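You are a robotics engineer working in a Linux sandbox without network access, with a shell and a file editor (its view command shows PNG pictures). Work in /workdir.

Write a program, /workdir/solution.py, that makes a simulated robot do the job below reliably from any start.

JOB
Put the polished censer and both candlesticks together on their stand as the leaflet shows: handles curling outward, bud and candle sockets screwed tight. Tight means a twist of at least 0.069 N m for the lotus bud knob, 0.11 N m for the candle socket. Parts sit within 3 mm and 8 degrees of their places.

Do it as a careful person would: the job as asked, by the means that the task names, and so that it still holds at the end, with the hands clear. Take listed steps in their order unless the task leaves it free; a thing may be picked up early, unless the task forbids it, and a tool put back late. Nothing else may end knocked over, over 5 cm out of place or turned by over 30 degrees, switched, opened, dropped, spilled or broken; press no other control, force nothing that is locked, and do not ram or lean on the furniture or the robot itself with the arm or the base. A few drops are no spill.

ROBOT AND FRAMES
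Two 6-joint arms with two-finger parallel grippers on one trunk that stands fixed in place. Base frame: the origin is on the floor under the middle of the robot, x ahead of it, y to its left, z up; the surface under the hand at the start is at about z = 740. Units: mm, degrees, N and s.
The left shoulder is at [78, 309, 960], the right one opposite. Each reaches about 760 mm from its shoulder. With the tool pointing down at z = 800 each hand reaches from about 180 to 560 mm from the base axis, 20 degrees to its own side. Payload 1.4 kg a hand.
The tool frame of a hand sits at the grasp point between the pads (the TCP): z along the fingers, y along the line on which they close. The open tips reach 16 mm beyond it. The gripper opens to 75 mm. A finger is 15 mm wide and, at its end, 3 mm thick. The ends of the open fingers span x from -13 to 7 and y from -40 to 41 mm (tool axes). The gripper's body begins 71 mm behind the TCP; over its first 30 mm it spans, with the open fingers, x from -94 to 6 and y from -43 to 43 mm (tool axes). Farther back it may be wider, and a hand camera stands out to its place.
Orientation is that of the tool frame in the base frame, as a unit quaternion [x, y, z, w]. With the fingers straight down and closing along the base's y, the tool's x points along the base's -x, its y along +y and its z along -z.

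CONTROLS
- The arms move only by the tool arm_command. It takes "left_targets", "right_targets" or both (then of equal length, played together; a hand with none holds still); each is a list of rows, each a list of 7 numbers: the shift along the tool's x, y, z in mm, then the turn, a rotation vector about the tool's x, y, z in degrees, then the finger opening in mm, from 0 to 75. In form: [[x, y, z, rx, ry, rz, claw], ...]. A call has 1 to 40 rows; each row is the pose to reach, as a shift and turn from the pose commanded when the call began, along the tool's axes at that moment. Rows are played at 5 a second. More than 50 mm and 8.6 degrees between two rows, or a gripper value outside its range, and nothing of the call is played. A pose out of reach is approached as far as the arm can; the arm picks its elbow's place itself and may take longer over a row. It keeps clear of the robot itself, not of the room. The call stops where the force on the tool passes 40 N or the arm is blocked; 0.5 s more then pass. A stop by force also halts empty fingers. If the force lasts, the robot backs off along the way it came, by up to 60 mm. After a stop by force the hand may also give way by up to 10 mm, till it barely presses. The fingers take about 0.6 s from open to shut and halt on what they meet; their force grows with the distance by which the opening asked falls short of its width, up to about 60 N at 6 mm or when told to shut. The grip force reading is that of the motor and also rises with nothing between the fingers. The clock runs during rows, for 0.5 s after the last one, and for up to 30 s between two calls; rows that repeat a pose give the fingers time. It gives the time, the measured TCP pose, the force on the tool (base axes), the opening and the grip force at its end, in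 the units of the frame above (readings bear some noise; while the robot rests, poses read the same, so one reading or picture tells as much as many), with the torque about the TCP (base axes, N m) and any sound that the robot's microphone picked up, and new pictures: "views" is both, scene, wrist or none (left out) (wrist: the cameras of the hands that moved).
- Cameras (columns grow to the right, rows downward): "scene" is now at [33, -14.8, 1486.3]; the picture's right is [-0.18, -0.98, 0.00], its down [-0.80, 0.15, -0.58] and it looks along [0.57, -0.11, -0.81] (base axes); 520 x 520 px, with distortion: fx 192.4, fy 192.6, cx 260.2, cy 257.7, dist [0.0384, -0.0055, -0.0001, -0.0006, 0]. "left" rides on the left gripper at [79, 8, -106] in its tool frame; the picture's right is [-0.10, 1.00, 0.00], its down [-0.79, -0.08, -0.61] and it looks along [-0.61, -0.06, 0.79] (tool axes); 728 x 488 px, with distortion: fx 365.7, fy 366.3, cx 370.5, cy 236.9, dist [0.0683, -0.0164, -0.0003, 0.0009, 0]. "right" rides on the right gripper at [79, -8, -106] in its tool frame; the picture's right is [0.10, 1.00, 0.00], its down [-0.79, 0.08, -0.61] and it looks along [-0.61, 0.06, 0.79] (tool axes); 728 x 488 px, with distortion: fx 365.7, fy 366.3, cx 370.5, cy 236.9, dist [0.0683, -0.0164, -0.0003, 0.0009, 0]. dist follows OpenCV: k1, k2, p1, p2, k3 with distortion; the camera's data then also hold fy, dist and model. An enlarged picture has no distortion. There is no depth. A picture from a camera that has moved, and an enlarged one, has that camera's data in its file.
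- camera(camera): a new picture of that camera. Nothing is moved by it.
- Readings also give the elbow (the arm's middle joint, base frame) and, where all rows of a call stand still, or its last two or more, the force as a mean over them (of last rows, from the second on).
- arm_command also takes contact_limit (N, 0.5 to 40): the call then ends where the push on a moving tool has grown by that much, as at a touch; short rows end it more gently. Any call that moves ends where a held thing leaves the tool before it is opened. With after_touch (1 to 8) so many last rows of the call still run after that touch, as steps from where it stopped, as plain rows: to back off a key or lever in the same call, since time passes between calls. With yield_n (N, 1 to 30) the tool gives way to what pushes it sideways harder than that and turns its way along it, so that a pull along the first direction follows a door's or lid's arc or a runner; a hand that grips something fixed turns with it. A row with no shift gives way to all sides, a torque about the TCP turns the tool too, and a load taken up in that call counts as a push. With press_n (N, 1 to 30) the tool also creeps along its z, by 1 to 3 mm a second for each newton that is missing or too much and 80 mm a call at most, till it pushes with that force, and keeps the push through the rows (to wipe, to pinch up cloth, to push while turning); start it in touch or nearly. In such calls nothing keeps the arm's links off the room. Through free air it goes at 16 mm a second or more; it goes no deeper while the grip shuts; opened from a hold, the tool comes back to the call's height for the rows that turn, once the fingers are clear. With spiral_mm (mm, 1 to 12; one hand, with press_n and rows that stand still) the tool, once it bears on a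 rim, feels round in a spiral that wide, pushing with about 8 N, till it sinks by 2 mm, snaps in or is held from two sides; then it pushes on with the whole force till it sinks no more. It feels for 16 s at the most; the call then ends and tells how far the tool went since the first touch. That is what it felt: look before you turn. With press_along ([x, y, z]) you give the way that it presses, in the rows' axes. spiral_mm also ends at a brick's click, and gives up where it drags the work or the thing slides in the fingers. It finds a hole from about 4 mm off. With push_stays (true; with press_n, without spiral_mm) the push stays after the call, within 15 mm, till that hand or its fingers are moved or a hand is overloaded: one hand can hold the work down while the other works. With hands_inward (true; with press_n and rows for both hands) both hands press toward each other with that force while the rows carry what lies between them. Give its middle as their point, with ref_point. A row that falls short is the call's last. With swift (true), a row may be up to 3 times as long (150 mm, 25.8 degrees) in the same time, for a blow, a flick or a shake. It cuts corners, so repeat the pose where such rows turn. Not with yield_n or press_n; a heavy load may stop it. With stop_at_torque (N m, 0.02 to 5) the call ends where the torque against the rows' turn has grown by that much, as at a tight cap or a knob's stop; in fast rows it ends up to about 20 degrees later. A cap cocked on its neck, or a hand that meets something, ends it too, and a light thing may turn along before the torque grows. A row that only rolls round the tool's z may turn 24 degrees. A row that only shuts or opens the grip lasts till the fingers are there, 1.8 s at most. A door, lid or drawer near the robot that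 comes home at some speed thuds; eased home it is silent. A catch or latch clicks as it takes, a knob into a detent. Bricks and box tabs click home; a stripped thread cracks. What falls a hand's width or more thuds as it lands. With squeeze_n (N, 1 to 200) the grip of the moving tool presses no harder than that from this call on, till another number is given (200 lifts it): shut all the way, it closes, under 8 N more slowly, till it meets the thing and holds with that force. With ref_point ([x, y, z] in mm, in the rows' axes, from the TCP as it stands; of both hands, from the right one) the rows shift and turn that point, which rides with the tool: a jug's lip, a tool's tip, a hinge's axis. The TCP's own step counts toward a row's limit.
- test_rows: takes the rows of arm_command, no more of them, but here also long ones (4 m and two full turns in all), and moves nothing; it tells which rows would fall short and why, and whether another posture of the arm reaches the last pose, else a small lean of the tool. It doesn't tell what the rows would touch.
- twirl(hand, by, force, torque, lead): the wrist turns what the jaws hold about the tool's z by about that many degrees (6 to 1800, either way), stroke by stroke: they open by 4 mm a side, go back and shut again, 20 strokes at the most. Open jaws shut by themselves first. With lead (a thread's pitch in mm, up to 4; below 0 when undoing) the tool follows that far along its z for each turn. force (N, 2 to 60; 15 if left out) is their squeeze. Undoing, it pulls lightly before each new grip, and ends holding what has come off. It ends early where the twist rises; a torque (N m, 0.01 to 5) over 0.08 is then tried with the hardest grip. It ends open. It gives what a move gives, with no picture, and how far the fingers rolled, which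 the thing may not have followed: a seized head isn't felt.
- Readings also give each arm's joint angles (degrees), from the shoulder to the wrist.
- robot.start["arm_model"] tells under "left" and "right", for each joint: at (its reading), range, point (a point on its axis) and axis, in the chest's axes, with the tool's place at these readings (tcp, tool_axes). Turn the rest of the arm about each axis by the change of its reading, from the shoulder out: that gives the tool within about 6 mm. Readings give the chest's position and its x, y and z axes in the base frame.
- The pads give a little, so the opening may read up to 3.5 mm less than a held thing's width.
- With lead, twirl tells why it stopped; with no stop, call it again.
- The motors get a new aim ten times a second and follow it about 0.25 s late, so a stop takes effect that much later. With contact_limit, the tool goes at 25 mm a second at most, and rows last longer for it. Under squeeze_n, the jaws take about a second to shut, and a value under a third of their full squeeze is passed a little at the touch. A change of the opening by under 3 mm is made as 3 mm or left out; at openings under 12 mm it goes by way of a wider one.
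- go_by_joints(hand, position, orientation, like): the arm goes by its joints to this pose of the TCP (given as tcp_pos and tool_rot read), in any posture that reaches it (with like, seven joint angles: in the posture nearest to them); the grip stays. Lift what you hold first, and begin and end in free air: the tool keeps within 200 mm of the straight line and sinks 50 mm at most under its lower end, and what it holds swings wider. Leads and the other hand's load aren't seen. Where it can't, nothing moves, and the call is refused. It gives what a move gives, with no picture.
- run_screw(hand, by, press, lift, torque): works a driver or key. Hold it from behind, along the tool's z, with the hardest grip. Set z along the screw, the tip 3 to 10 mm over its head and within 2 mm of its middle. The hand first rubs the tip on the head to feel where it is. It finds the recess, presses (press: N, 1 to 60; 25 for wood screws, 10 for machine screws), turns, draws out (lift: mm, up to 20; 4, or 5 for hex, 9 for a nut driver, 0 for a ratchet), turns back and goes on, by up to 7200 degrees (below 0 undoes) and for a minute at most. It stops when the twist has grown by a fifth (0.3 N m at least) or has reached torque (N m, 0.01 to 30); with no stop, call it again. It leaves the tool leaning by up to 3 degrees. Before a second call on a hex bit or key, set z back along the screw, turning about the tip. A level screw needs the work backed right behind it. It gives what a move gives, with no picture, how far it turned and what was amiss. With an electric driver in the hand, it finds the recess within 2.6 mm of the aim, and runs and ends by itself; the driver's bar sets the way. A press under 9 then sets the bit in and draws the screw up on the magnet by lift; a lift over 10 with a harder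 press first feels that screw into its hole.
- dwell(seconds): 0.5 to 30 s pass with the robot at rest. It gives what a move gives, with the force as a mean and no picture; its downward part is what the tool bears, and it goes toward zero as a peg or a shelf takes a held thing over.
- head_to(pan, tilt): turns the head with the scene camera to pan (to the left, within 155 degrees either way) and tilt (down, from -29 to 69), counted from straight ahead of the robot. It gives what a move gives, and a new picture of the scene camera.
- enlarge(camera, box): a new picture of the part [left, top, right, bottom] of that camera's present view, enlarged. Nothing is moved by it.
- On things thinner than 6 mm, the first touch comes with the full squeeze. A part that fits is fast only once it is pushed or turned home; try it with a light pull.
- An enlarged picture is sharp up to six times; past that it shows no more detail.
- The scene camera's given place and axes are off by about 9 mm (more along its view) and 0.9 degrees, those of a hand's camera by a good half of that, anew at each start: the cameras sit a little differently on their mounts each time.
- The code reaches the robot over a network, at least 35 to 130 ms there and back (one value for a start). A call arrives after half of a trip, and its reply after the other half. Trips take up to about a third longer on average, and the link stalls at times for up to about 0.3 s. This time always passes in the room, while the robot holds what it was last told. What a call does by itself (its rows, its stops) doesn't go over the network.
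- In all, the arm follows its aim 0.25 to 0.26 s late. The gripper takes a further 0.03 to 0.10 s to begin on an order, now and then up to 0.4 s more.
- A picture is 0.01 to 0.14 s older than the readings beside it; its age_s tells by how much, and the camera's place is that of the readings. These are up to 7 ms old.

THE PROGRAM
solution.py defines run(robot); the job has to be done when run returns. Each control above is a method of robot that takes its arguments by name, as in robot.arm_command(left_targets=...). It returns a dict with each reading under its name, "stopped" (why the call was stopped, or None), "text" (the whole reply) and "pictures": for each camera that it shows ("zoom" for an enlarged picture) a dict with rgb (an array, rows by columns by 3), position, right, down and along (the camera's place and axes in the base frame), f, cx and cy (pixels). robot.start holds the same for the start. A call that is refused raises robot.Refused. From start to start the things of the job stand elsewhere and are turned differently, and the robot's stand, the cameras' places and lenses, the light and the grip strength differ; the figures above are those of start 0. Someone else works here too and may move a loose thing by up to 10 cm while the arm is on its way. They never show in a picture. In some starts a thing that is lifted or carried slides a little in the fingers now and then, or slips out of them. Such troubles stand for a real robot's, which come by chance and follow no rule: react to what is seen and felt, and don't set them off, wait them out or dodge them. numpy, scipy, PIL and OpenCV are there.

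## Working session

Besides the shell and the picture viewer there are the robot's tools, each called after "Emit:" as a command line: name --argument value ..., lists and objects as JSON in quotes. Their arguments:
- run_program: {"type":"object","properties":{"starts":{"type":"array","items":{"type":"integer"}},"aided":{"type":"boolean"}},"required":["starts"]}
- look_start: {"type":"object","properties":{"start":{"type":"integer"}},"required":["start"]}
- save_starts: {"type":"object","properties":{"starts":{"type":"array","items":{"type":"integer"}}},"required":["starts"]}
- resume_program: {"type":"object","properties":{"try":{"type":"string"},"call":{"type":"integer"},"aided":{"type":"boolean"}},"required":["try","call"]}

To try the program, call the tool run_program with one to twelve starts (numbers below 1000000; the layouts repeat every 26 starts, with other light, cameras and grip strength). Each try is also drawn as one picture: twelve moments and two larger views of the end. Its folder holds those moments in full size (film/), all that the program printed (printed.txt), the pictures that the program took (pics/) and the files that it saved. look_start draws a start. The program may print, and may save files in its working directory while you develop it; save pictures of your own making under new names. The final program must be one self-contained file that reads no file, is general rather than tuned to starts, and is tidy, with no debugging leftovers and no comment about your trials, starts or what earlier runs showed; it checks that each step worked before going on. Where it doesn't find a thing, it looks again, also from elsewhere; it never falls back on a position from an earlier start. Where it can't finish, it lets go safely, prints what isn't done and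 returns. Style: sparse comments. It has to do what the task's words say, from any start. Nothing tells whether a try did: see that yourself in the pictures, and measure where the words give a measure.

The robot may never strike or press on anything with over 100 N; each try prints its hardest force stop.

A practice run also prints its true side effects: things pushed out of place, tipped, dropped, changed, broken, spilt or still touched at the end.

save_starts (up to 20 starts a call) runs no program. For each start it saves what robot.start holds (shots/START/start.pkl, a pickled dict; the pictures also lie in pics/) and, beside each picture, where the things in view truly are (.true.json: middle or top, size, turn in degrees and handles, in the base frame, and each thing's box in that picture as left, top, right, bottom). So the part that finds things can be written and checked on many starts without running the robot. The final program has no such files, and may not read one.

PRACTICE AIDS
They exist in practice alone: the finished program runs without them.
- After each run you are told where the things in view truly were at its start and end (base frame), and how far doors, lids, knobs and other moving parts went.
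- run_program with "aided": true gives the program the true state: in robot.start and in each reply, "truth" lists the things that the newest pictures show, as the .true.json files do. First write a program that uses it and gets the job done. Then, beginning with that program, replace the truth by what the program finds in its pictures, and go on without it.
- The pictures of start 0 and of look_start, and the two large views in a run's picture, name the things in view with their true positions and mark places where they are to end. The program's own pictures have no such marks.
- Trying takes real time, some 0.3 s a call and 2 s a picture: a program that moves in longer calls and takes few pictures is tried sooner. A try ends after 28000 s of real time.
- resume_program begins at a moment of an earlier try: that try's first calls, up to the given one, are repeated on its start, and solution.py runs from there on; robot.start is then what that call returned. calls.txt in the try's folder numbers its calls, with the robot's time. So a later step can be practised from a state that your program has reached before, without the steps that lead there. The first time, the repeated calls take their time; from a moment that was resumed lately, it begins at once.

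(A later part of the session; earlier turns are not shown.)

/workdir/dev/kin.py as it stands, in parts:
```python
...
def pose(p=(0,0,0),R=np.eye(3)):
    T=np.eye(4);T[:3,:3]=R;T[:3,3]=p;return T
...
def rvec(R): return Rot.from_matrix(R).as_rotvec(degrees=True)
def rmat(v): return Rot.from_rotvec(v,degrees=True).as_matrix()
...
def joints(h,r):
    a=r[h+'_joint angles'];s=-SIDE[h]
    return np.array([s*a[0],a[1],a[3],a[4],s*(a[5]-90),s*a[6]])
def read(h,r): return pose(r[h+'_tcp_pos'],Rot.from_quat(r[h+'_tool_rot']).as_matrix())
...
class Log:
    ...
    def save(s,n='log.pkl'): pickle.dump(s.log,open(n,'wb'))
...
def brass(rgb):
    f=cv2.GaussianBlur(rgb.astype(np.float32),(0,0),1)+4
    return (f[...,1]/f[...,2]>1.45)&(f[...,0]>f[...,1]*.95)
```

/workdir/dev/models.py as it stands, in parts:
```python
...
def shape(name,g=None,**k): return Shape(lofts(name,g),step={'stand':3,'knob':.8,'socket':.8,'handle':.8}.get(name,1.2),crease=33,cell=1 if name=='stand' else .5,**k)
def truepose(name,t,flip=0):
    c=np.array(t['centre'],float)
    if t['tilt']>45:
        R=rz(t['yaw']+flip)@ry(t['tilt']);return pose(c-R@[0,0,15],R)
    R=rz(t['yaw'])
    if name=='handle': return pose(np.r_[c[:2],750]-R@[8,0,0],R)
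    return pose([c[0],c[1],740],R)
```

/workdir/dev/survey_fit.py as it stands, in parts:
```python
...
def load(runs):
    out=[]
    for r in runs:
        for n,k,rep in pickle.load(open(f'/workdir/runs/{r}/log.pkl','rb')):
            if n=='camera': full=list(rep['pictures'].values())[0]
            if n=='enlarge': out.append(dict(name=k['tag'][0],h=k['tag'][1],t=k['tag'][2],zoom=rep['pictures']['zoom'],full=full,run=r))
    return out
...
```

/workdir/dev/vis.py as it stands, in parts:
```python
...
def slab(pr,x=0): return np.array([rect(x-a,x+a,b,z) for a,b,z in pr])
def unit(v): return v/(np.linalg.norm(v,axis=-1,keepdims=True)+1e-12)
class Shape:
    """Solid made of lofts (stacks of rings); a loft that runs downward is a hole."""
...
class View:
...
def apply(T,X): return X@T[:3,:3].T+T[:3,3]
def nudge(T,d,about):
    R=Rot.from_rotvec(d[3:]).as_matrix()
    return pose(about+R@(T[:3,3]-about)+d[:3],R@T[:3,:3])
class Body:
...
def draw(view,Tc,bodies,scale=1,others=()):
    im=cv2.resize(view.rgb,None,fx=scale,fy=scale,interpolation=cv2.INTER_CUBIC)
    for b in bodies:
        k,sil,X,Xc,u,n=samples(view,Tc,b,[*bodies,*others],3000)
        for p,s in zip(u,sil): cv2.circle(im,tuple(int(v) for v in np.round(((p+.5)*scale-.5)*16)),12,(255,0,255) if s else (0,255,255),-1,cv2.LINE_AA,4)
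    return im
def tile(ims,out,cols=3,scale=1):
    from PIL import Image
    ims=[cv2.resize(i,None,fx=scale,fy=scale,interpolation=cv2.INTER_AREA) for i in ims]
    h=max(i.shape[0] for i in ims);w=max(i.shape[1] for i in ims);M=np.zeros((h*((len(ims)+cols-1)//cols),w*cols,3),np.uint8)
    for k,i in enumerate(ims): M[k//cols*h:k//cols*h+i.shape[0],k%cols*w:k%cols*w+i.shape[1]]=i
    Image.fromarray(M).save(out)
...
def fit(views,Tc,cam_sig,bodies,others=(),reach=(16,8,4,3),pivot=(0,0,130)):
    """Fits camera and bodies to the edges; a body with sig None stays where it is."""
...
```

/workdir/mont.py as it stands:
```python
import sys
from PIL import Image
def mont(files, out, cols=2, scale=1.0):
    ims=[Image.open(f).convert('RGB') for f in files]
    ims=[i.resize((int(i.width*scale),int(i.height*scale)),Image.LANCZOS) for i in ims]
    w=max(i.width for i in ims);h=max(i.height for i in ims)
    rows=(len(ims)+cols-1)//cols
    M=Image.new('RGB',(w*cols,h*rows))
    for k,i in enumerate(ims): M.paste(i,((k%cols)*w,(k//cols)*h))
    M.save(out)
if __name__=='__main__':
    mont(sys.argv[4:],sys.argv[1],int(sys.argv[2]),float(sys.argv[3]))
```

```bash
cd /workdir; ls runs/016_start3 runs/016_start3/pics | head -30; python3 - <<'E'
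import pickle,numpy as np
log=pickle.load(open('runs/016_start0/log.pkl','rb'))
for t in log[0][2]['truth']: print(t)
print([ (n,k.get('tag'),k.get('box')) for n,k,r in log])
E
```

```text
runs/016_start3:
calls.txt
film
film.png
log.pkl
pics
printed.txt
solution.py

runs/016_start3/pics:
000_left.json
000_left.png
000_right.json
000_right.png
000_scene.json
000_scene.png
001_zoom.json
001_zoom.png
003_zoom.json
003_zoom.png
005_scene.json
005_scene.png
006_zoom.json
006_zoom.png
007_zoom.json
007_zoom.png
008_zoom.json
008_zoom.png
009_zoom.json
009_zoom.png
{'name': 'altar stand', 'centre': [634.0, -49.0, 752.0], 'size': [310.0, 96.0, 25.0], 'yaw': -97.0, 'tilt': 0, 'foot_top_z': [740.0, 765.0]}
{'name': 'censer plinth', 'centre': [408.0, 304.0, 751.0], 'size': [72.0, 52.0, 22.0], 'yaw': 5.0, 'tilt': 0, 'foot_top_z': [740.0, 762.0]}
{'name': 'censer bowl', 'centre': [572.0, -463.0, 774.0], 'size': [112.0, 74.0, 69.0], 'yaw': 90.0, 'tilt': 0, 'foot_top_z': [740.0, 809.0]}
{'name': 'censer lid', 'centre': [501.0, 55.0, 758.0], 'size': [56.0, 56.0, 37.0], 'yaw': -157.0, 'tilt': 0, 'foot_top_z': [740.0, 777.0]}
{'name': 'censer handle', 'centre': [618.0, 252.0, 779.0], 'size': [32.0, 7.0, 58.0], 'yaw': -2.0, 'tilt': 0, 'foot_top_z': [750.0, 808.0]}
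{'name': 'candlestick foot', 'centre': [513.0, -102.0, 794.0], 'size': [52.0, 52.0, 109.0], 'yaw': 141.0, 'tilt': 0, 'foot_top_z': [740.0, 849.0]}
{'name': 'candlestick stem', 'centre': [495.0, 242.0, 767.0], 'size': [24.0, 24.0, 55.0], 'yaw': 169.0, 'tilt': 0, 'foot_top_z': [740.0, 795.0]}
{'name': 'wax dish', 'centre': [386.0, 209.0, 746.0], 'size': [56.0, 56.0, 13.0], 'yaw': -134.0, 'tilt': 0, 'foot_top_z': [740.0, 753.0]}
{'name': 'censer handle', 'centre': [616.0, 196.0, 779.0], 'size': [32.0, 7.0, 58.0], 'yaw': -2.0, 'tilt': 0, 'foot_top_z': [750.0, 808.0]}
{'name': 'candlestick foot', 'centre': [383.0, -489.0, 794.0], 'size': [52.0, 52.0, 109.0], 'yaw': -44.0, 'tilt': 0, 'foot_top_z': [740.0, 849.0]}
{'name': 'candlestick stem', 'centre': [343.0, -189.0, 767.0], 'size': [24.0, 24.0, 55.0], 'yaw': 106.0, 'tilt': 0, 'foot_top_z': [740.0, 795.0]}
{'name': 'wax dish', 'centre': [641.0, -325.0, 746.0], 'size': [56.0, 56.0, 13.0], 'yaw': 60.0, 'tilt': 0, 'foot_top_z': [740.0, 753.0]}
{'name': 'lotus bud knob', 'centre': [359.0, -1.0, 750.0], 'size': [21.0, 21.0, 31.0], 'yaw': -153.0, 'tilt': 90, 'foot_top_z': [740.0, 761.0]}
{'name': 'candle socket', 'centre': [499.0, 126.0, 751.0], 'size': [24.0, 24.0, 30.0], 'yaw': 10.0, 'tilt': 87, 'foot_top_z': [739.0, 764.0]}
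{'name': 'candle socket', 'centre': [429.0, -265.0, 751.0], 'size': [24.0, 24.0, 30.0], 'yaw': 83.0, 'tilt': 87, 'foot_top_z': [739.0, 764.0]}
[('start', None, None), ('enlarge', ('fingers', 'left', 75.0), [170, 130, 560, 390]), ('arm_command', ('fingers', 'left', 75.0), None), ('enlarge', ('fingers', 'right', 75.0), [170, 130, 560, 390]), ('arm_command', ('fingers', 'right', 75.0), None), ('head_to', None, None), ('enlarge', ('tile',), [104, 187, 192, 275]), ('enlarge', ('tile',), [178, 187, 266, 275]), ('enlarge', ('tile',), [252, 187, 340, 275]), ('enlarge', ('tile',), [326, 187, 414, 275]), ('enlarge', ('tile',), [104, 240, 192, 328]), ('enlarge', ('tile',), [178, 240, 266, 328]), ('enlarge', ('tile',), [252, 240, 340, 328]), ('enlarge', ('tile',), [326, 240, 414, 328])]
```

View /workdir/start0/pics/000_scene.png

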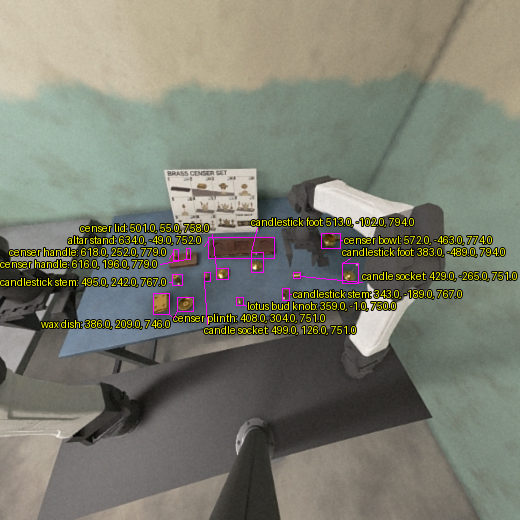

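```bash
cd /workdir/dev; cat > mosaic.py <<'E'
from models import *
def stitch(pics):
    f=min(p['f'] for p in pics)
    box=np.array([[(-p['cx']-.5)/p['f'],(-p['cy']-.5)/p['f'],(p['rgb'].shape[1]-.5-p['cx'])/p['f'],(p['rgb'].shape[0]-.5-p['cy'])/p['f']] for p in pics])
    lo,hi=box[:,:2].min(0),box[:,2:].max(0);size=tuple(int(v) for v in (hi-lo)*f);c=-lo*f
    acc=np.zeros((size[1],size[0],3),np.float32);wt=np.zeros(size[::-1],np.float32)
    for p in pics:
        k=f/p['f'];M=np.array([[k,0,c[0]-k*p['cx']],[0,k,c[1]-k*p['cy']]]);h,w=p['rgb'].shape[:2]
        ramp=np.minimum.outer(np.minimum(np.arange(h)+1,h-np.arange(h)),np.minimum(np.arange(w)+1,w-np.arange(w))).clip(0,30).astype(np.float32)**2
        acc+=cv2.warpAffine(p['rgb']*ramp[...,None],M,size);wt+=cv2.warpAffine(ramp,M,size)
    return dict(pics[0],rgb=(acc/np.maximum(wt,1e-3)[...,None]).round().astype(np.uint8),f=f,cx=c[0],cy=c[1])
if __name__=='__main__':
    from PIL import Image
    out={}
    for s in(0,3,5,7,9,10,12,14):
        log=pickle.load(open(f'../runs/016_start{s}/log.pkl','rb'))
        pics=[r['pictures']['zoom'] for n,k,r in log if n=='enlarge' and k['tag']==('tile',)]
        m=stitch(pics);print(s,m['rgb'].shape,m['f'],[round(p['f']) for p in pics],[int(p['rgb'].mean()) for p in pics])
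        Image.fromarray(m['rgb']).save(f'../v/mos{s}.png');out[s]=(m,log[0][2]['truth'])
    pickle.dump(out,open('mosaics.pkl','wb'))
E
OPENBLAS_NUM_THREADS=1 python3 mosaic.py
```

```text
0 (832, 1812, 3) 1142.1 [1148, 1142, 1142, 1147, 1147, 1142, 1142, 1146] [115, 118, 102, 94, 111, 106, 97, 90]
3 (832, 1800, 3) 1136.4 [1141, 1136, 1136, 1140, 1141, 1136, 1136, 1140] [100, 105, 88, 81, 96, 92, 81, 80]
5 (831, 1801, 3) 1136.5 [1142, 1136, 1136, 1141, 1142, 1136, 1136, 1140] [106, 106, 91, 85, 99, 95, 87, 81]
7 (830, 1804, 3) 1138.0 [1144, 1139, 1139, 1143, 1144, 1138, 1138, 1142] [126, 106, 110, 124, 121, 110, 87, 88]
9 (836, 1801, 3) 1138.7 [1145, 1139, 1139, 1143, 1144, 1139, 1139, 1143] [115, 120, 94, 91, 107, 86, 88, 85]
10 (833, 1804, 3) 1137.6 [1144, 1138, 1138, 1142, 1143, 1138, 1138, 1142] [116, 112, 114, 93, 112, 93, 86, 88]
12 (832, 1801, 3) 1136.4 [1142, 1137, 1136, 1141, 1142, 1136, 1136, 1141] [105, 108, 95, 86, 102, 95, 87, 82]
14 (836, 1808, 3) 1143.4 [1149, 1143, 1144, 1148, 1149, 1143, 1143, 1147] [111, 115, 98, 92, 107, 90, 84, 84]
```

View /workdir/v/mos0.png

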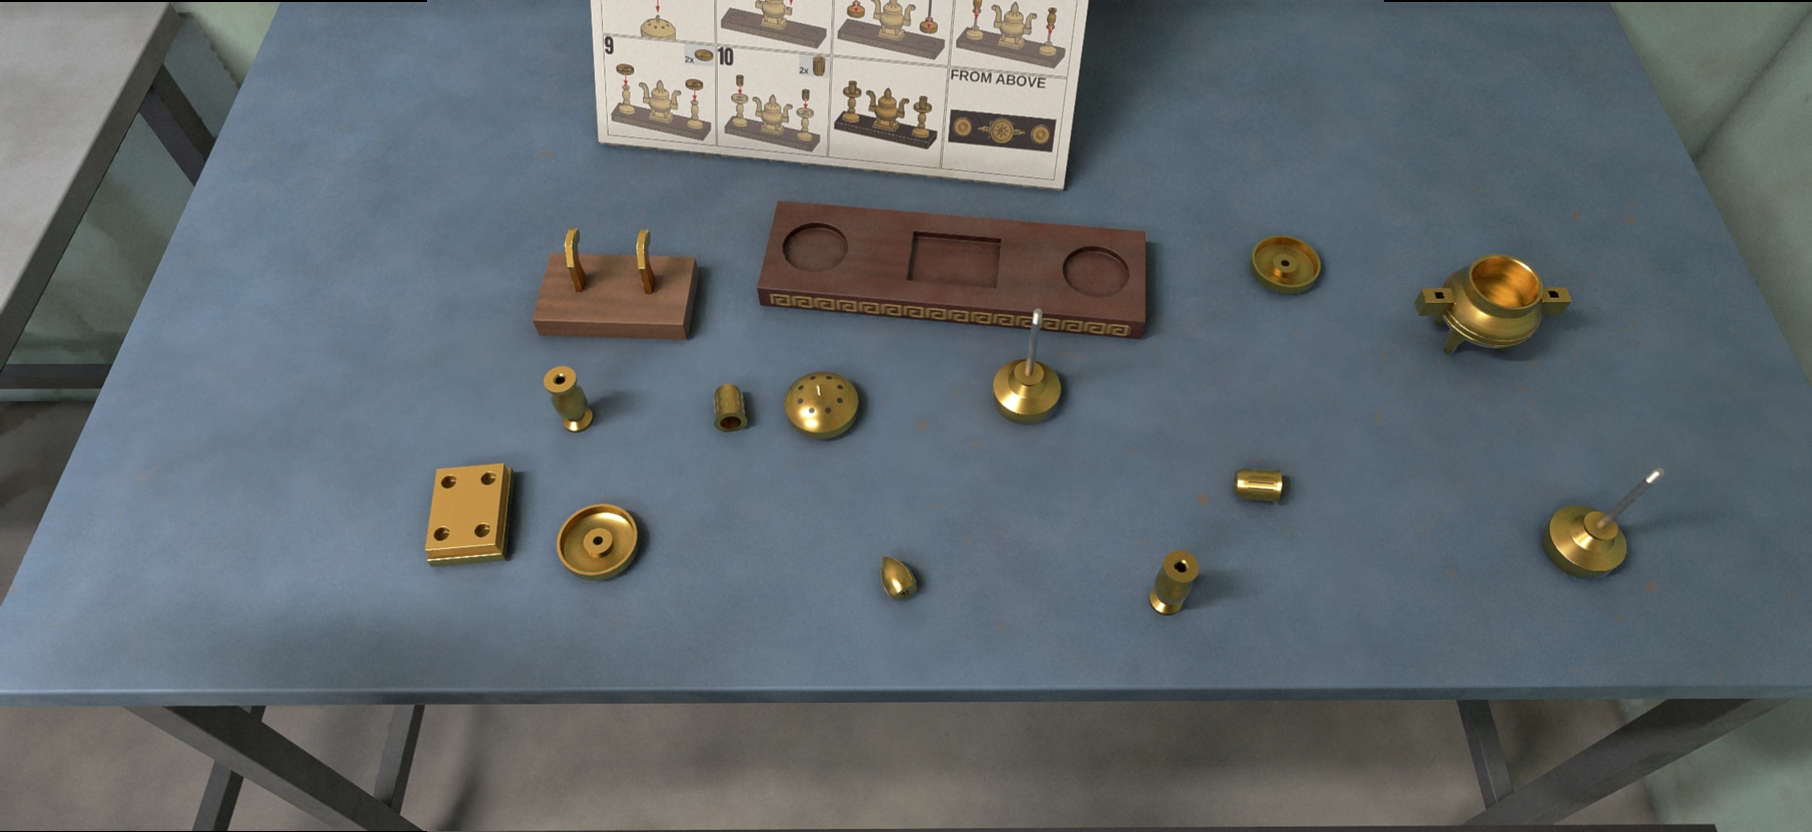

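```bash
cd /workdir; python3 mont.py v/a.png 2 0.5 v/mos3.png v/mos5.png v/mos7.png v/mos9.png v/mos10.png v/mos12.png v/mos14.png
```

```text
(no output)
```

View /workdir/v/a.png

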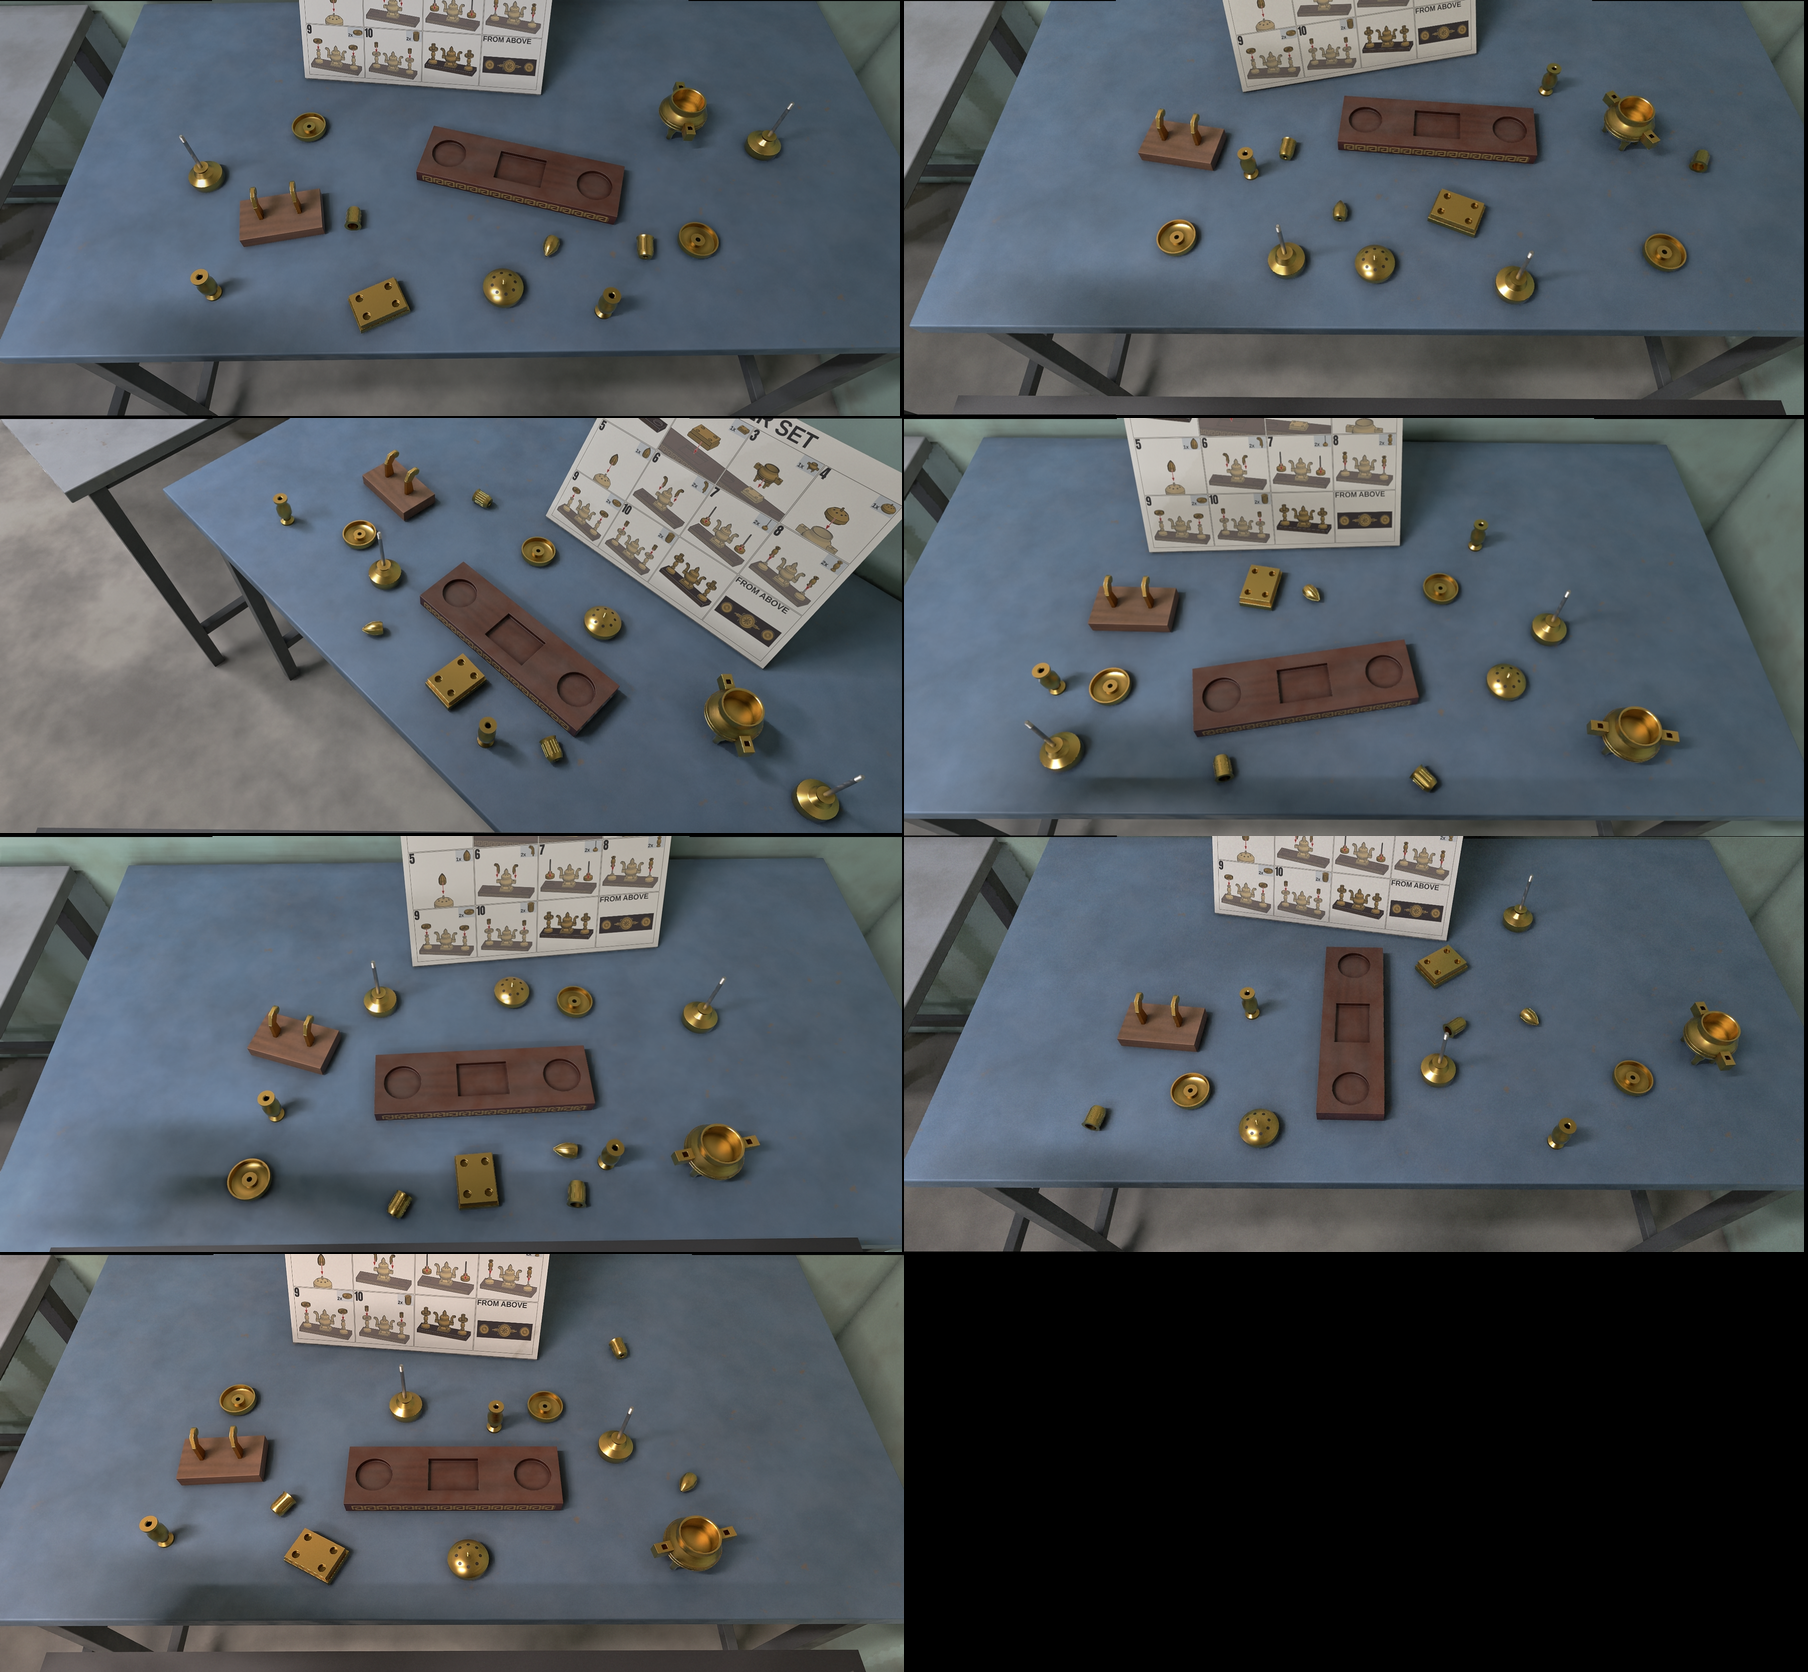

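```bash
cd /workdir/dev; cat > calcams.py <<'E'
from models import *
from scipy.optimize import least_squares
import sys
S={n:shape(n) for n in G}
def blobs(v):
    m=brass(v.rgb).astype(np.uint8);m=cv2.morphologyEx(m,cv2.MORPH_CLOSE,np.ones((5,5)))
    n,l,st,c=cv2.connectedComponentsWithStats(m)
    ok=(st[:,4]>60)&(st[:,0]>1)&(st[:,1]>1)&(st[:,0]+st[:,2]<v.size[0]-1)&(st[:,1]+st[:,3]<v.size[1]-1);ok[0]=False
    return c[ok],st[ok,4]
def coarse(v,T0,P,rot):
    c,a=blobs(v)
    if len(c)<2: return []
    rays=unit(np.c_[(c-v.c)/v.f,np.ones(len(c))]);X=unit((P-T0[:3,3])@T0[:3,:3]);out=[]
    for i in range(len(c)):
        for j in np.flatnonzero(X@rays[i]>np.cos(np.radians(rot))):
            R=Rot.from_rotvec(np.cross(rays[i],X[j])).as_matrix()
            for tol in(5,3,2):
                D=(rays@R.T)@X.T;k=D.argmax(1);ok=D.max(1)>np.cos(np.radians(tol))
                if ok.sum()<2: break
                R=Rot.align_vectors(X[k[ok]],rays[ok])[0].as_matrix()
            else:
                e=np.degrees(np.arccos(((rays@R.T)@X.T).max(1).clip(-1,1)))
                if np.linalg.norm(rvec(R))<rot: out.append((np.exp(-.5*(e/1.2)**2).sum(),T0@pose(R=R)))
    return sorted(out,key=lambda x:-x[0])[:1]
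def model(h,q,p,M): return fk(h,q+p[:6])@M@pose(p[6:9])
out=[]
for s in(3,9,10,14):
    log=pickle.load(open(f'../runs/016_start{s}/log.pkl','rb'));truth=log[0][2]['truth']
    B=[Body(S[t['name'].split()[-1]],truepose(t['name'].split()[-1],t),(.3,.3,.01,.01,.01,.3)) for t in truth if t['name'].split()[-1] in('stand','plinth','bowl','lid','foot','stem','dish')]
    P=np.array([t['centre'] if 'foot' not in t['name'] else t['centre'][:2]+[752] for t in truth if 'stand' not in t['name']])
    for h in SIDE:
        D_=[]
        for i,(n,k,r) in enumerate(log):
            if n=='arm_command' and k['tag'] and k['tag'][:2]==('cal',h):
                v=View(r['pictures'][h]);q=joints(h,r)
                D_.append(dict(run=s,h=h,v=v,q=q,qc=k['tag'][2],read=v.T,tcp=read(h,r),force=r[h+'_force'],torque=r[h+'_torque'],qprev=D_[-1]['q'] if D_ else np.array([62*SIDE[h],0,105,70,0,0])))
        def solve(d,T1,reach):
            BB=[Body(b.shape,b.T) for b in B]
            T1,C=fit([d['v']],T1,(8,8,8,2,2,2),BB,reach=reach,pivot=(0,0,300))
            d['sc']=sum(b.q*b.seen for b in BB)/max(1,sum(b.seen for b in BB));d['n']=sum(b.seen>30 for b in BB);d['T']=T1;d['C']=C
        for d in D_:
            c=coarse(d['v'],d['read'],P,11);d['sc']=0;d['n']=0
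            if c: solve(d,c[0][1],(24,12,6,3,3))
        for it in range(2):
            good=[d for d in D_ if d['sc']>.5 and d['n']>=2]
            def res(p):
                r=[]
                for d in good:
                    T=model(h,d['q'],p,CAM(h));r.append(np.r_[(T[:3,3]-d['T'][:3,3])/2,rvec(T[:3,:3]@d['T'][:3,:3].T)/.3])
                return np.r_[np.ravel(r),p/3]
            p=least_squares(res,np.zeros(9),loss='soft_l1').x
            for d in D_: solve(d,model(h,d['q'],p,CAM(h)),(12,6,3,3))
        print(s,h,len(good),p,np.array([d['sc'] for d in D_]).round(1))
        out+=D_
    for it in range(3):
        acc={id(b):[] for b in B}
        for d in out:
            if d['run']==s and d['sc']>.45:
                BB=[Body(b.shape,b.T,b.sig) for b in B];T1,C=fit([d['v']],d['T'],(8,8,8,2,2,2),BB,reach=(3,),pivot=(0,0,300))
                for b,bb in zip(B,BB):
                    if bb.seen>30: acc[id(b)].append(np.r_[bb.T[:3,3]-b.T[:3,3],np.radians(rvec(bb.T[:3,:3]@b.T[:3,:3].T))])
        for b in B:
            if acc[id(b)]: b.T=nudge(b.T,np.median(acc[id(b)],0)*1.5,b.T[:3,3])
    for d in out:
        if d['run']==s: solve(d,d['T'],(4,3,3));del d['v']
pickle.dump(out,open('calcams.pkl','wb'))
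E
time OPENBLAS_NUM_THREADS=1 python3 calcams.py
```

```text
3 left 10 [-1.01  0.64 -1.43  1.95 -3.58 -1.31  3.61  1.2   1.38] [0.4 0.5 0.4 0.5 0.4 0.5 0.7 0.5 0.6 0.4 0.3 0.3 0.3 0.4 0.7 0.6 0.6 0.3 0.4 0.5 0.5 0.7 0.4 0.7 0.2 0.3 0.3 0.3 0.4 0.4]
3 right 7 [ 0.17  1.75 -3.37  3.25  1.46  0.58  9.3  -7.8  -3.43] [0.3 0.5 0.5 0.4 0.5 0.4 0.5 0.4 0.5 0.4 0.4 0.4 0.5 0.5 0.5 0.6 0.4 0.5 0.4 0.5 0.5 0.4 0.3 0.5 0.3 0.4 0.4 0.5 0.4 0.5]
9 left 12 [ 1.19  1.85 -3.    3.61  1.97  1.55  1.02  0.77 -2.24] [0.7 0.4 0.5 0.6 0.3 0.4 0.7 0.6 0.5 0.4 0.4 0.6 0.7 0.5 0.4 0.2 0.3 0.4 0.4 0.6 0.6 0.7 0.5 0.4 0.5 0.7 0.4 0.3 0.3 0.4]
9 right 13 [ 0.33  0.2   0.33 -0.22  1.99  0.14 -4.74 -5.12 -3.08] [0.5 0.6 0.4 0.7 0.5 0.6 0.6 0.4 0.5 0.6 0.4 0.5 0.4 0.4 0.4 0.5 0.4 0.7 0.5 0.5 0.6 0.4 0.3 0.4 0.5 0.4 0.5 0.5 0.4 0.4]
10 left 11 [ 0.07 -0.97  1.55 -1.84  0.54 -2.47  2.5  -3.92 -4.25] [0.6 0.6 0.5 0.5 0.4 0.  0.7 0.5 0.5 0.3 0.6 0.5 0.  0.4 0.5 0.6 0.4 0.4 0.6 0.3 0.4 0.6 0.5 0.4 0.3 0.6 0.3 0.5 0.4 0.5]
10 right 17 [ 0.2   1.23 -1.96  3.    0.31 -2.94  0.42 -1.87  2.17] [0.6 0.6 0.5 0.5 0.6 0.6 0.5 0.4 0.6 0.4 0.5 0.2 0.5 0.5 0.6 0.5 0.4 0.5 0.6 0.5 0.6 0.5 0.6 0.4 0.6 0.5 0.5 0.6 0.6 0.7]
14 left 13 [ -0.97  -6.5   10.21 -10.49  -2.44  -0.75  -5.34  -0.88   3.  ] [0.6 0.7 0.6 0.2 0.6 0.6 0.1 0.1 0.1 0.2 0.1 0.3 0.4 0.1 0.1 0.5 0.5 0.5 0.4 0.2 0.1 0.7 0.7 0.5 0.1 0.5 0.5 0.6 0.5 0.1]
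14 right 16 [-0.23  2.09 -3.9   4.7   0.76 -2.25 -1.67  2.12 -1.32] [0.5 0.5 0.4 0.7 0.6 0.7 0.7 0.7 0.4 0.6 0.7 0.4 0.5 0.4 0.4 0.4 0.6 0.3 0.5 0.6 0.6 0.5 0.4 0.3 0.3 0.7 0.7 0.7 0.6 0.4]/workdir/dev/calcams.py:20: UserWarning: Optimal rotation is not uniquely or poorly defined for the given sets of vectors.
  R=Rot.align_vectors(X[k[ok]],rays[ok])[0].as_matrix()

real	1m59.102s
user	1m56.066s
sys	0m1.093s
```

```bash
cd /workdir/dev; cat > chk.py <<'E'
from models import *
S={n:shape(n) for n in G}
D_=pickle.load(open('calcams.pkl','rb'));s=9
log=pickle.load(open(f'../runs/016_start{s}/log.pkl','rb'));truth=log[0][2]['truth']
B=[Body(S[t['name'].split()[-1]],truepose(t['name'].split()[-1],t)) for t in truth if t['name'].split()[-1] in('stand','plinth','bowl','lid','foot','stem','dish')]
pics=[r['pictures']['left'] for n,k,r in log if n=='arm_command' and k['tag'] and k['tag'][:2]==('cal','left')]
D_=[d for d in D_ if d['run']==s and d['h']=='left']
tile([draw(View(pics[i]),D_[i]['T'],B) for i in(0,1,4,15)],'../v/a.png',2,1)
E
OPENBLAS_NUM_THREADS=1 python3 chk.py
```

```text
(no output)
```

View /workdir/v/a.png

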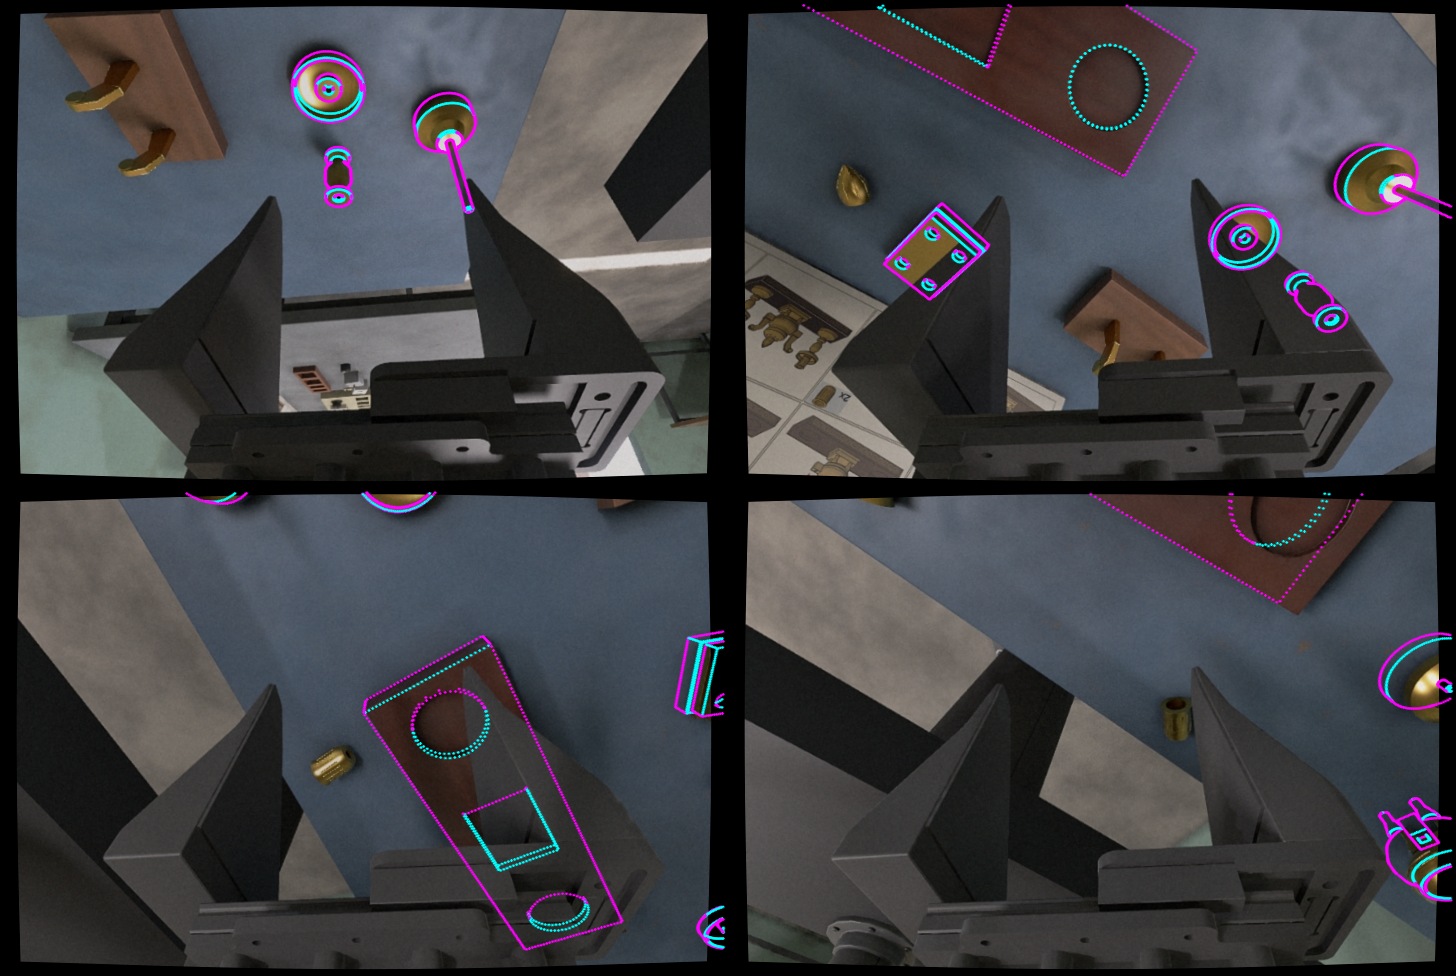

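```bash
cd /workdir/dev; cat > hand.py <<'E'
from models import *
FING=[(-71,-94,8,2,30),(-44,-59,7.2,2.5,18.4),(-30,-42.2,7.2,.7,12.5),(-13,-28.8,6.8,0,6.2),(14,-9.1,6.1,0,1.9),(16,-4.6,3.8,0,.7)]
def finger(s,m=0):
    return Shape([np.array([[[f+m,s*(i-m),z],[f+m,s*(t+m),z],[b-m,s*(t+m),z],[b-m,s*(i-m),z]][::s] for z,b,f,i,t in [(z+(m if z>15 else 0),b,f,i,t) for z,b,f,i,t in FING]],float)],step=1,cell=1)
FS={s:finger(s,5) for s in(1,-1)};PALM=Shape([slab([(55,100,-110),(55,100,-62)],-42)],step=10,cell=3)
def hand(T,gap): return [Body(FS[s],T@pose([0,s*gap/2,0])) for s in(1,-1)]+[Body(PALM,T)]
E
python3 - <<'E'
s=open('calcams.py').read()
s=s.replace("from models import *","from hand import *").replace("T1,C=fit([d['v']],T1,(8,8,8,2,2,2),BB,reach=reach,pivot=(0,0,300))","T1,C=fit([d['v']],T1,(20,20,20,4,4,4),BB,hand(T1@inv(CAM(h)),75),reach=reach,pivot=(0,0,0))")
s=s.replace("BB,reach=(3,),pivot","BB,hand(d['T']@inv(CAM(d['h'])),75),reach=(3,),pivot")
s=s.replace("if d['run']==s: solve","if d['run']==s: h=d['h'];solve").replace("d['sc']>.5 and d['n']>=2","d['sc']>.55 and d['n']>=2")
open('calcams.py','w').write(s)
E
time OPENBLAS_NUM_THREADS=1 python3 calcams.py 2>/dev/null
cat > armfit2.py <<'E'
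from models import *
from scipy.optimize import least_squares
import sys
D_=[d for d in pickle.load(open('calcams.pkl','rb')) if d['sc']>.55 and d['C'] is not None and d['n']>=2]
keys=sorted({(d['run'],d['h']) for d in D_});print([(k,sum((d['run'],d['h'])==k for d in D_)) for k in keys])
print('sd',np.median([np.sqrt(np.diag(d['C'])[:6])*[1,1,1,57,57,57] for d in D_],0))
def lever(h,q):
    s=lambda a:np.sin(np.radians(a));T=fk(h,q);R=T[:3,:3];ph=q[1]+q[2]+q[3];A=rz(q[0])@ry(ph)
    g=R@[-5,0,70.]
    t5=-np.cross(g,[0,0,1])@A[:,1]/1000*.8+.074*s(ph)*1.2
    t6=-np.cross(g,[0,0,1])@A[:,0]/1000*.8
    t4=t5+.252*s(q[1]+q[2]-13.76)*2.2;t2=t4+.264*s(q[1])*3.8
    return np.array([0,t2,t4,t5,t6,0])*9.8
for d in D_:
    d['lv']=lever(d['h'],d['q']);d['sg']=np.sign(d['q']-d['qprev'])*(abs(d['q']-d['qprev'])>1)
    d['W']=np.linalg.cholesky(inv(d['C'][:6,:6]+np.diag(np.r_[[.3]*3,np.radians([.05]*3)]**2))).T
def fk2(h,q,L):
    s=lambda a:np.array([np.sin(np.radians(a)),0,np.cos(np.radians(a))]);ph=q[1]+q[2]+q[3]
    W=np.array([60,300*SIDE[h],960])+rz(q[0])@(np.array([20+L[0],0,0])+(264+L[1])*s(q[1])+(252.25+L[2])*s(q[1]+q[2]-13.76)+(74+L[3])*s(ph))
    R=rz(q[0])@ry(ph)@rx(q[4])@rz(q[5]);return pose(W+R@[44,0,166.3],R)
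SIG=dict(off=[3]*6,mount=[5]*3,mrot=[.5]*3,comp=[0,1,1,1,1,0],back=[1]*6,gain=[.02]*6,link=[5]*4,base=[5]*3,brot=[1]*2,sin=[1]*6,cos=[1]*6)
def run(use,show=False):
    sig=np.concatenate([SIG[u] for u in use]);R=[];chi=0
    for key in keys:
        dd=[d for d in D_ if (d['run'],d['h'])==key];h=key[1]
        def un(x):
            o={};i=0
            for u in SIG:
                n=len(SIG[u]);o[u]=np.zeros(n)
            for u in use: n=len(SIG[u]);o[u]=(x*sig)[i:i+n];i+=n
            return o
        def res(x,raw=False):
            p=un(x);r=[]
            for d in dd:
                q=d['q'];dq=p['off']+p['comp']*d['lv']+p['back']*d['sg']+p['gain']*(q-[0,30,90,60,0,0])+p['sin']*np.sin(np.radians(q))+p['cos']*np.cos(np.radians(q))
                b=np.array([60,300*SIDE[h],960])
                T=pose(b+p['base'],rmat(np.r_[p['brot'],0]))@pose(-b)@fk2(h,q+dq,p['link'])@CAM(h)@pose(p['mount'],rmat(p['mrot']))
                e=np.r_[T[:3,3]-d['T'][:3,3],np.radians(rvec(T[:3,:3]@d['T'][:3,:3].T))]
                r.append(np.r_[apply(T,np.array([0,0,200.]))-apply(d['T'],np.array([0,0,200.])),np.degrees(e[3:])] if raw else d['W']@e)
            return np.array(r) if raw else np.r_[np.ravel(r),x]
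        s=least_squares(res,np.zeros(len(sig)),loss='soft_l1');R.append(res(s.x,True));chi+=2*s.cost
        if show: print(key,{u:un(s.x)[u].round(3 if u=='gain' else 2) for u in use})
    R=np.concatenate(R);print(use,'chi',round(chi),'med',1.48*np.median(abs(R),0))
base=['off','mount','mrot']
if __name__=='__main__':
    run(base)
    for u in['comp','back','gain','link','base','brot']: run(base+[u])
    run(base+['comp','back'],True)
    run(base+['comp','back','gain']);run(base+['comp','back','link']);run(base+['comp','back','base','brot'])
E
time OPENBLAS_NUM_THREADS=1 python3 armfit2.py
```

```text
3 left 28 [-1.12  1.21 -1.49  1.55 -3.53 -1.47  5.09  5.02 -1.26] [0.6 0.5 0.6 0.7 0.6 0.6 0.7 0.6 0.7 0.6 0.6 0.6 0.6 0.6 0.7 0.8 0.7 0.7 0.6 0.6 0.6 0.7 0.5 0.7 0.6 0.6 0.6 0.7 0.6 0.6]
3 right 20 [ 0.06  1.63 -2.38  2.42  1.24  0.59 11.55 -5.43 -6.72] [0.5 0.6 0.6 0.5 0.5 0.6 0.6 0.5 0.5 0.6 0.6 0.6 0.6 0.5 0.5 0.7 0.6 0.6 0.6 0.6 0.5 0.6 0.4 0.6 0.6 0.6 0.6 0.5 0.6 0.7]
9 left 26 [ 1.02  2.13 -2.26  2.98  1.74  1.25  2.07  5.46 -4.64] [0.7 0.6 0.6 0.6 0.5 0.7 0.7 0.7 0.6 0.6 0.7 0.6 0.7 0.6 0.7 0.1 0.7 0.5 0.5 0.6 0.6 0.7 0.6 0.6 0.6 0.7 0.6 0.6 0.7 0.7]
9 right 28 [ 0.47  0.09  0.62 -0.8   1.77  0.38 -5.97 -4.09 -3.1 ] [0.8 0.6 0.6 0.7 0.5 0.6 0.6 0.6 0.7 0.6 0.6 0.7 0.7 0.7 0.6 0.6 0.7 0.7 0.7 0.6 0.7 0.6 0.6 0.6 0.6 0.7 0.7 0.6 0.7 0.6]
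10 left 23 [ 0.35 -0.88  1.95 -2.38  0.86 -2.26  0.76 -1.47 -5.8 ] [0.7 0.6 0.6 0.7 0.4 0.  0.7 0.6 0.7 0.7 0.7 0.7 0.  0.5 0.5 0.6 0.6 0.5 0.6 0.7 0.6 0.6 0.7 0.6 0.6 0.6 0.7 0.6 0.6 0.6]
10 right 28 [ 0.19  1.48 -2.67  3.54  0.5  -2.87 -1.23 -3.58  2.95] [0.6 0.6 0.6 0.7 0.6 0.6 0.6 0.6 0.6 0.6 0.6 0.5 0.6 0.7 0.6 0.6 0.6 0.6 0.6 0.4 0.6 0.7 0.7 0.6 0.6 0.6 0.6 0.7 0.7 0.7]
14 left 14 [-1.24 -5.1   8.42 -9.92 -2.44 -0.93 -2.58  0.15 -2.  ] [0.6 0.6 0.7 0.2 0.6 0.6 0.2 0.3 0.1 0.2 0.3 0.3 0.5 0.3 0.5 0.5 0.6 0.6 0.6 0.2 0.1 0.7 0.3 0.4 0.4 0.6 0.7 0.6 0.6 0.1]
14 right 24 [-0.55  2.61 -3.98  4.15  0.43 -2.47 -2.54  3.62 -3.39] [0.4 0.6 0.6 0.7 0.6 0.4 0.6 0.7 0.6 0.7 0.7 0.6 0.6 0.7 0.6 0.3 0.6 0.7 0.6 0.6 0.6 0.6 0.6 0.3 0.7 0.5 0.7 0.7 0.6 0.6]
[((3, 'left'), 28), ((3, 'right'), 21), ((9, 'left'), 28), ((9, 'right'), 28), ((10, 'left'), 24), ((10, 'right'), 28), ((14, 'left'), 15), ((14, 'right'), 23)]
sd [0.88 0.74 0.7  0.14 0.17 0.07]
['off', 'mount', 'mrot'] chi 5806 med [1.75 2.86 1.83 0.31 0.36 0.2 ]
['off', 'mount', 'mrot', 'comp'] chi 5008 med [1.26 2.76 1.46 0.35 0.4  0.21]
['off', 'mount', 'mrot', 'back'] chi 4998 med [1.39 2.2  1.68 0.33 0.35 0.18]
['off', 'mount', 'mrot', 'gain'] chi 4256 med [1.02 1.76 1.64 0.34 0.38 0.28]
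['off', 'mount', 'mrot', 'link'] chi 4597 med [0.95 2.85 1.25 0.26 0.31 0.22]
['off', 'mount', 'mrot', 'base'] chi 2939 med [0.83 1.08 1.21 0.26 0.32 0.21]
['off', 'mount', 'mrot', 'brot'] chi 4898 med [1.61 2.28 1.57 0.3  0.34 0.22]
(3, 'left') {'off': array([-1.04,  1.66, -2.51,  1.  , -3.57, -1.31]), 'mount': array([ 5.01,  7.28, -2.46]), 'mrot': array([-0.23,  0.03, -0.12]), 'comp': array([ 0.  , -0.03,  0.27, -0.  , -1.28,  0.  ]), 'back': array([-0.17, -0.09, -0.01, -0.06, -0.13, -0.11])}
(3, 'right') {'off': array([-0.04,  2.41, -0.71,  1.58,  1.38,  0.59]), 'mount': array([ 10.8 ,  -3.49, -10.01]), 'mrot': array([0.01, 0.25, 0.08]), 'comp': array([ 0.  , -0.04, -0.23,  0.48, -0.98,  0.  ]), 'back': array([-0.13, -0.04, -0.04, -0.11, -0.1 ,  0.02])}
(9, 'left') {'off': array([ 1.15,  3.11, -5.06,  3.39,  1.41,  1.27]), 'mount': array([ 1.77,  4.24, -4.03]), 'mrot': array([-0.17, -0.68, -0.4 ]), 'comp': array([ 0.  , -0.04,  0.35,  0.72,  0.52, -0.  ]), 'back': array([-0.15, -0.05,  0.09,  0.04,  0.04, -0.1 ])}
(9, 'right') {'off': array([ 0.4 ,  0.31, -1.33, -0.47,  1.36,  0.07]), 'mount': array([-5.42, -4.29, -3.97]), 'mrot': array([-0.62, -0.57, -0.2 ]), 'comp': array([ 0.  ,  0.01,  0.31,  0.19, -0.01,  0.  ]), 'back': array([-0.08, -0.04, -0.01, -0.02,  0.02, -0.13])}
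(10, 'left') {'off': array([ 0.38, -1.5 ,  0.33, -1.03,  0.64, -2.15]), 'mount': array([ 0.71, -3.36, -2.24]), 'mrot': array([-0.9 ,  0.09, -0.01]), 'comp': array([ 0.  ,  0.08,  0.13,  0.66, -0.01, -0.  ]), 'back': array([ 0.09, -0.02,  0.  ,  0.02, -0.15, -0.1 ])}
(10, 'right') {'off': array([ 0.36,  3.21, -5.97,  3.47,  0.74, -2.7 ]), 'mount': array([-2.16, -3.1 ,  1.81]), 'mrot': array([0.31, 0.2 , 0.13]), 'comp': array([-0.  , -0.13,  0.54, -0.62, -1.37,  0.  ]), 'back': array([-0.18, -0.06, -0.05, -0.13, -0.04, -0.06])}
(14, 'left') {'off': array([ -1.37,  -7.79,   5.17, -10.97,  -2.13,  -1.01]), 'mount': array([-3.65,  3.76, -4.98]), 'mrot': array([-0.02,  0.65,  0.49]), 'comp': array([-0.  ,  0.25,  0.87, -2.58, -0.11, -0.  ]), 'back': array([ 0.07, -0.15, -0.33, -0.26, -0.12,  0.04])}
(14, 'right') {'off': array([-0.37,  4.41, -6.  ,  3.03,  0.32, -2.44]), 'mount': array([-3.38,  9.96, -8.3 ]), 'mrot': array([-0.51, -0.4 , -0.26]), 'comp': array([-0.  , -0.12,  0.56, -0.36,  1.38, -0.  ]), 'back': array([-0.1 , -0.11,  0.03, -0.02,  0.19, -0.11])}
['off', 'mount', 'mrot', 'comp', 'back'] chi 4513 med [1.06 2.34 1.34 0.33 0.38 0.16]
['off', 'mount', 'mrot', 'comp', 'back', 'gain'] chi 3779 med [0.73 1.56 1.22 0.32 0.31 0.3 ]
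['off', 'mount', 'mrot', 'comp', 'back', 'link'] chi 3994 med [0.81 2.36 0.96 0.27 0.26 0.17]
['off', 'mount', 'mrot', 'comp', 'back', 'base', 'brot'] chi 1745 med [0.6  0.86 0.64 0.19 0.23 0.14]
real	2m9.549s
user	2m7.637s
sys	0m1.476s

real	2m27.489s
user	2m25.043s
sys	0m0.109s
```

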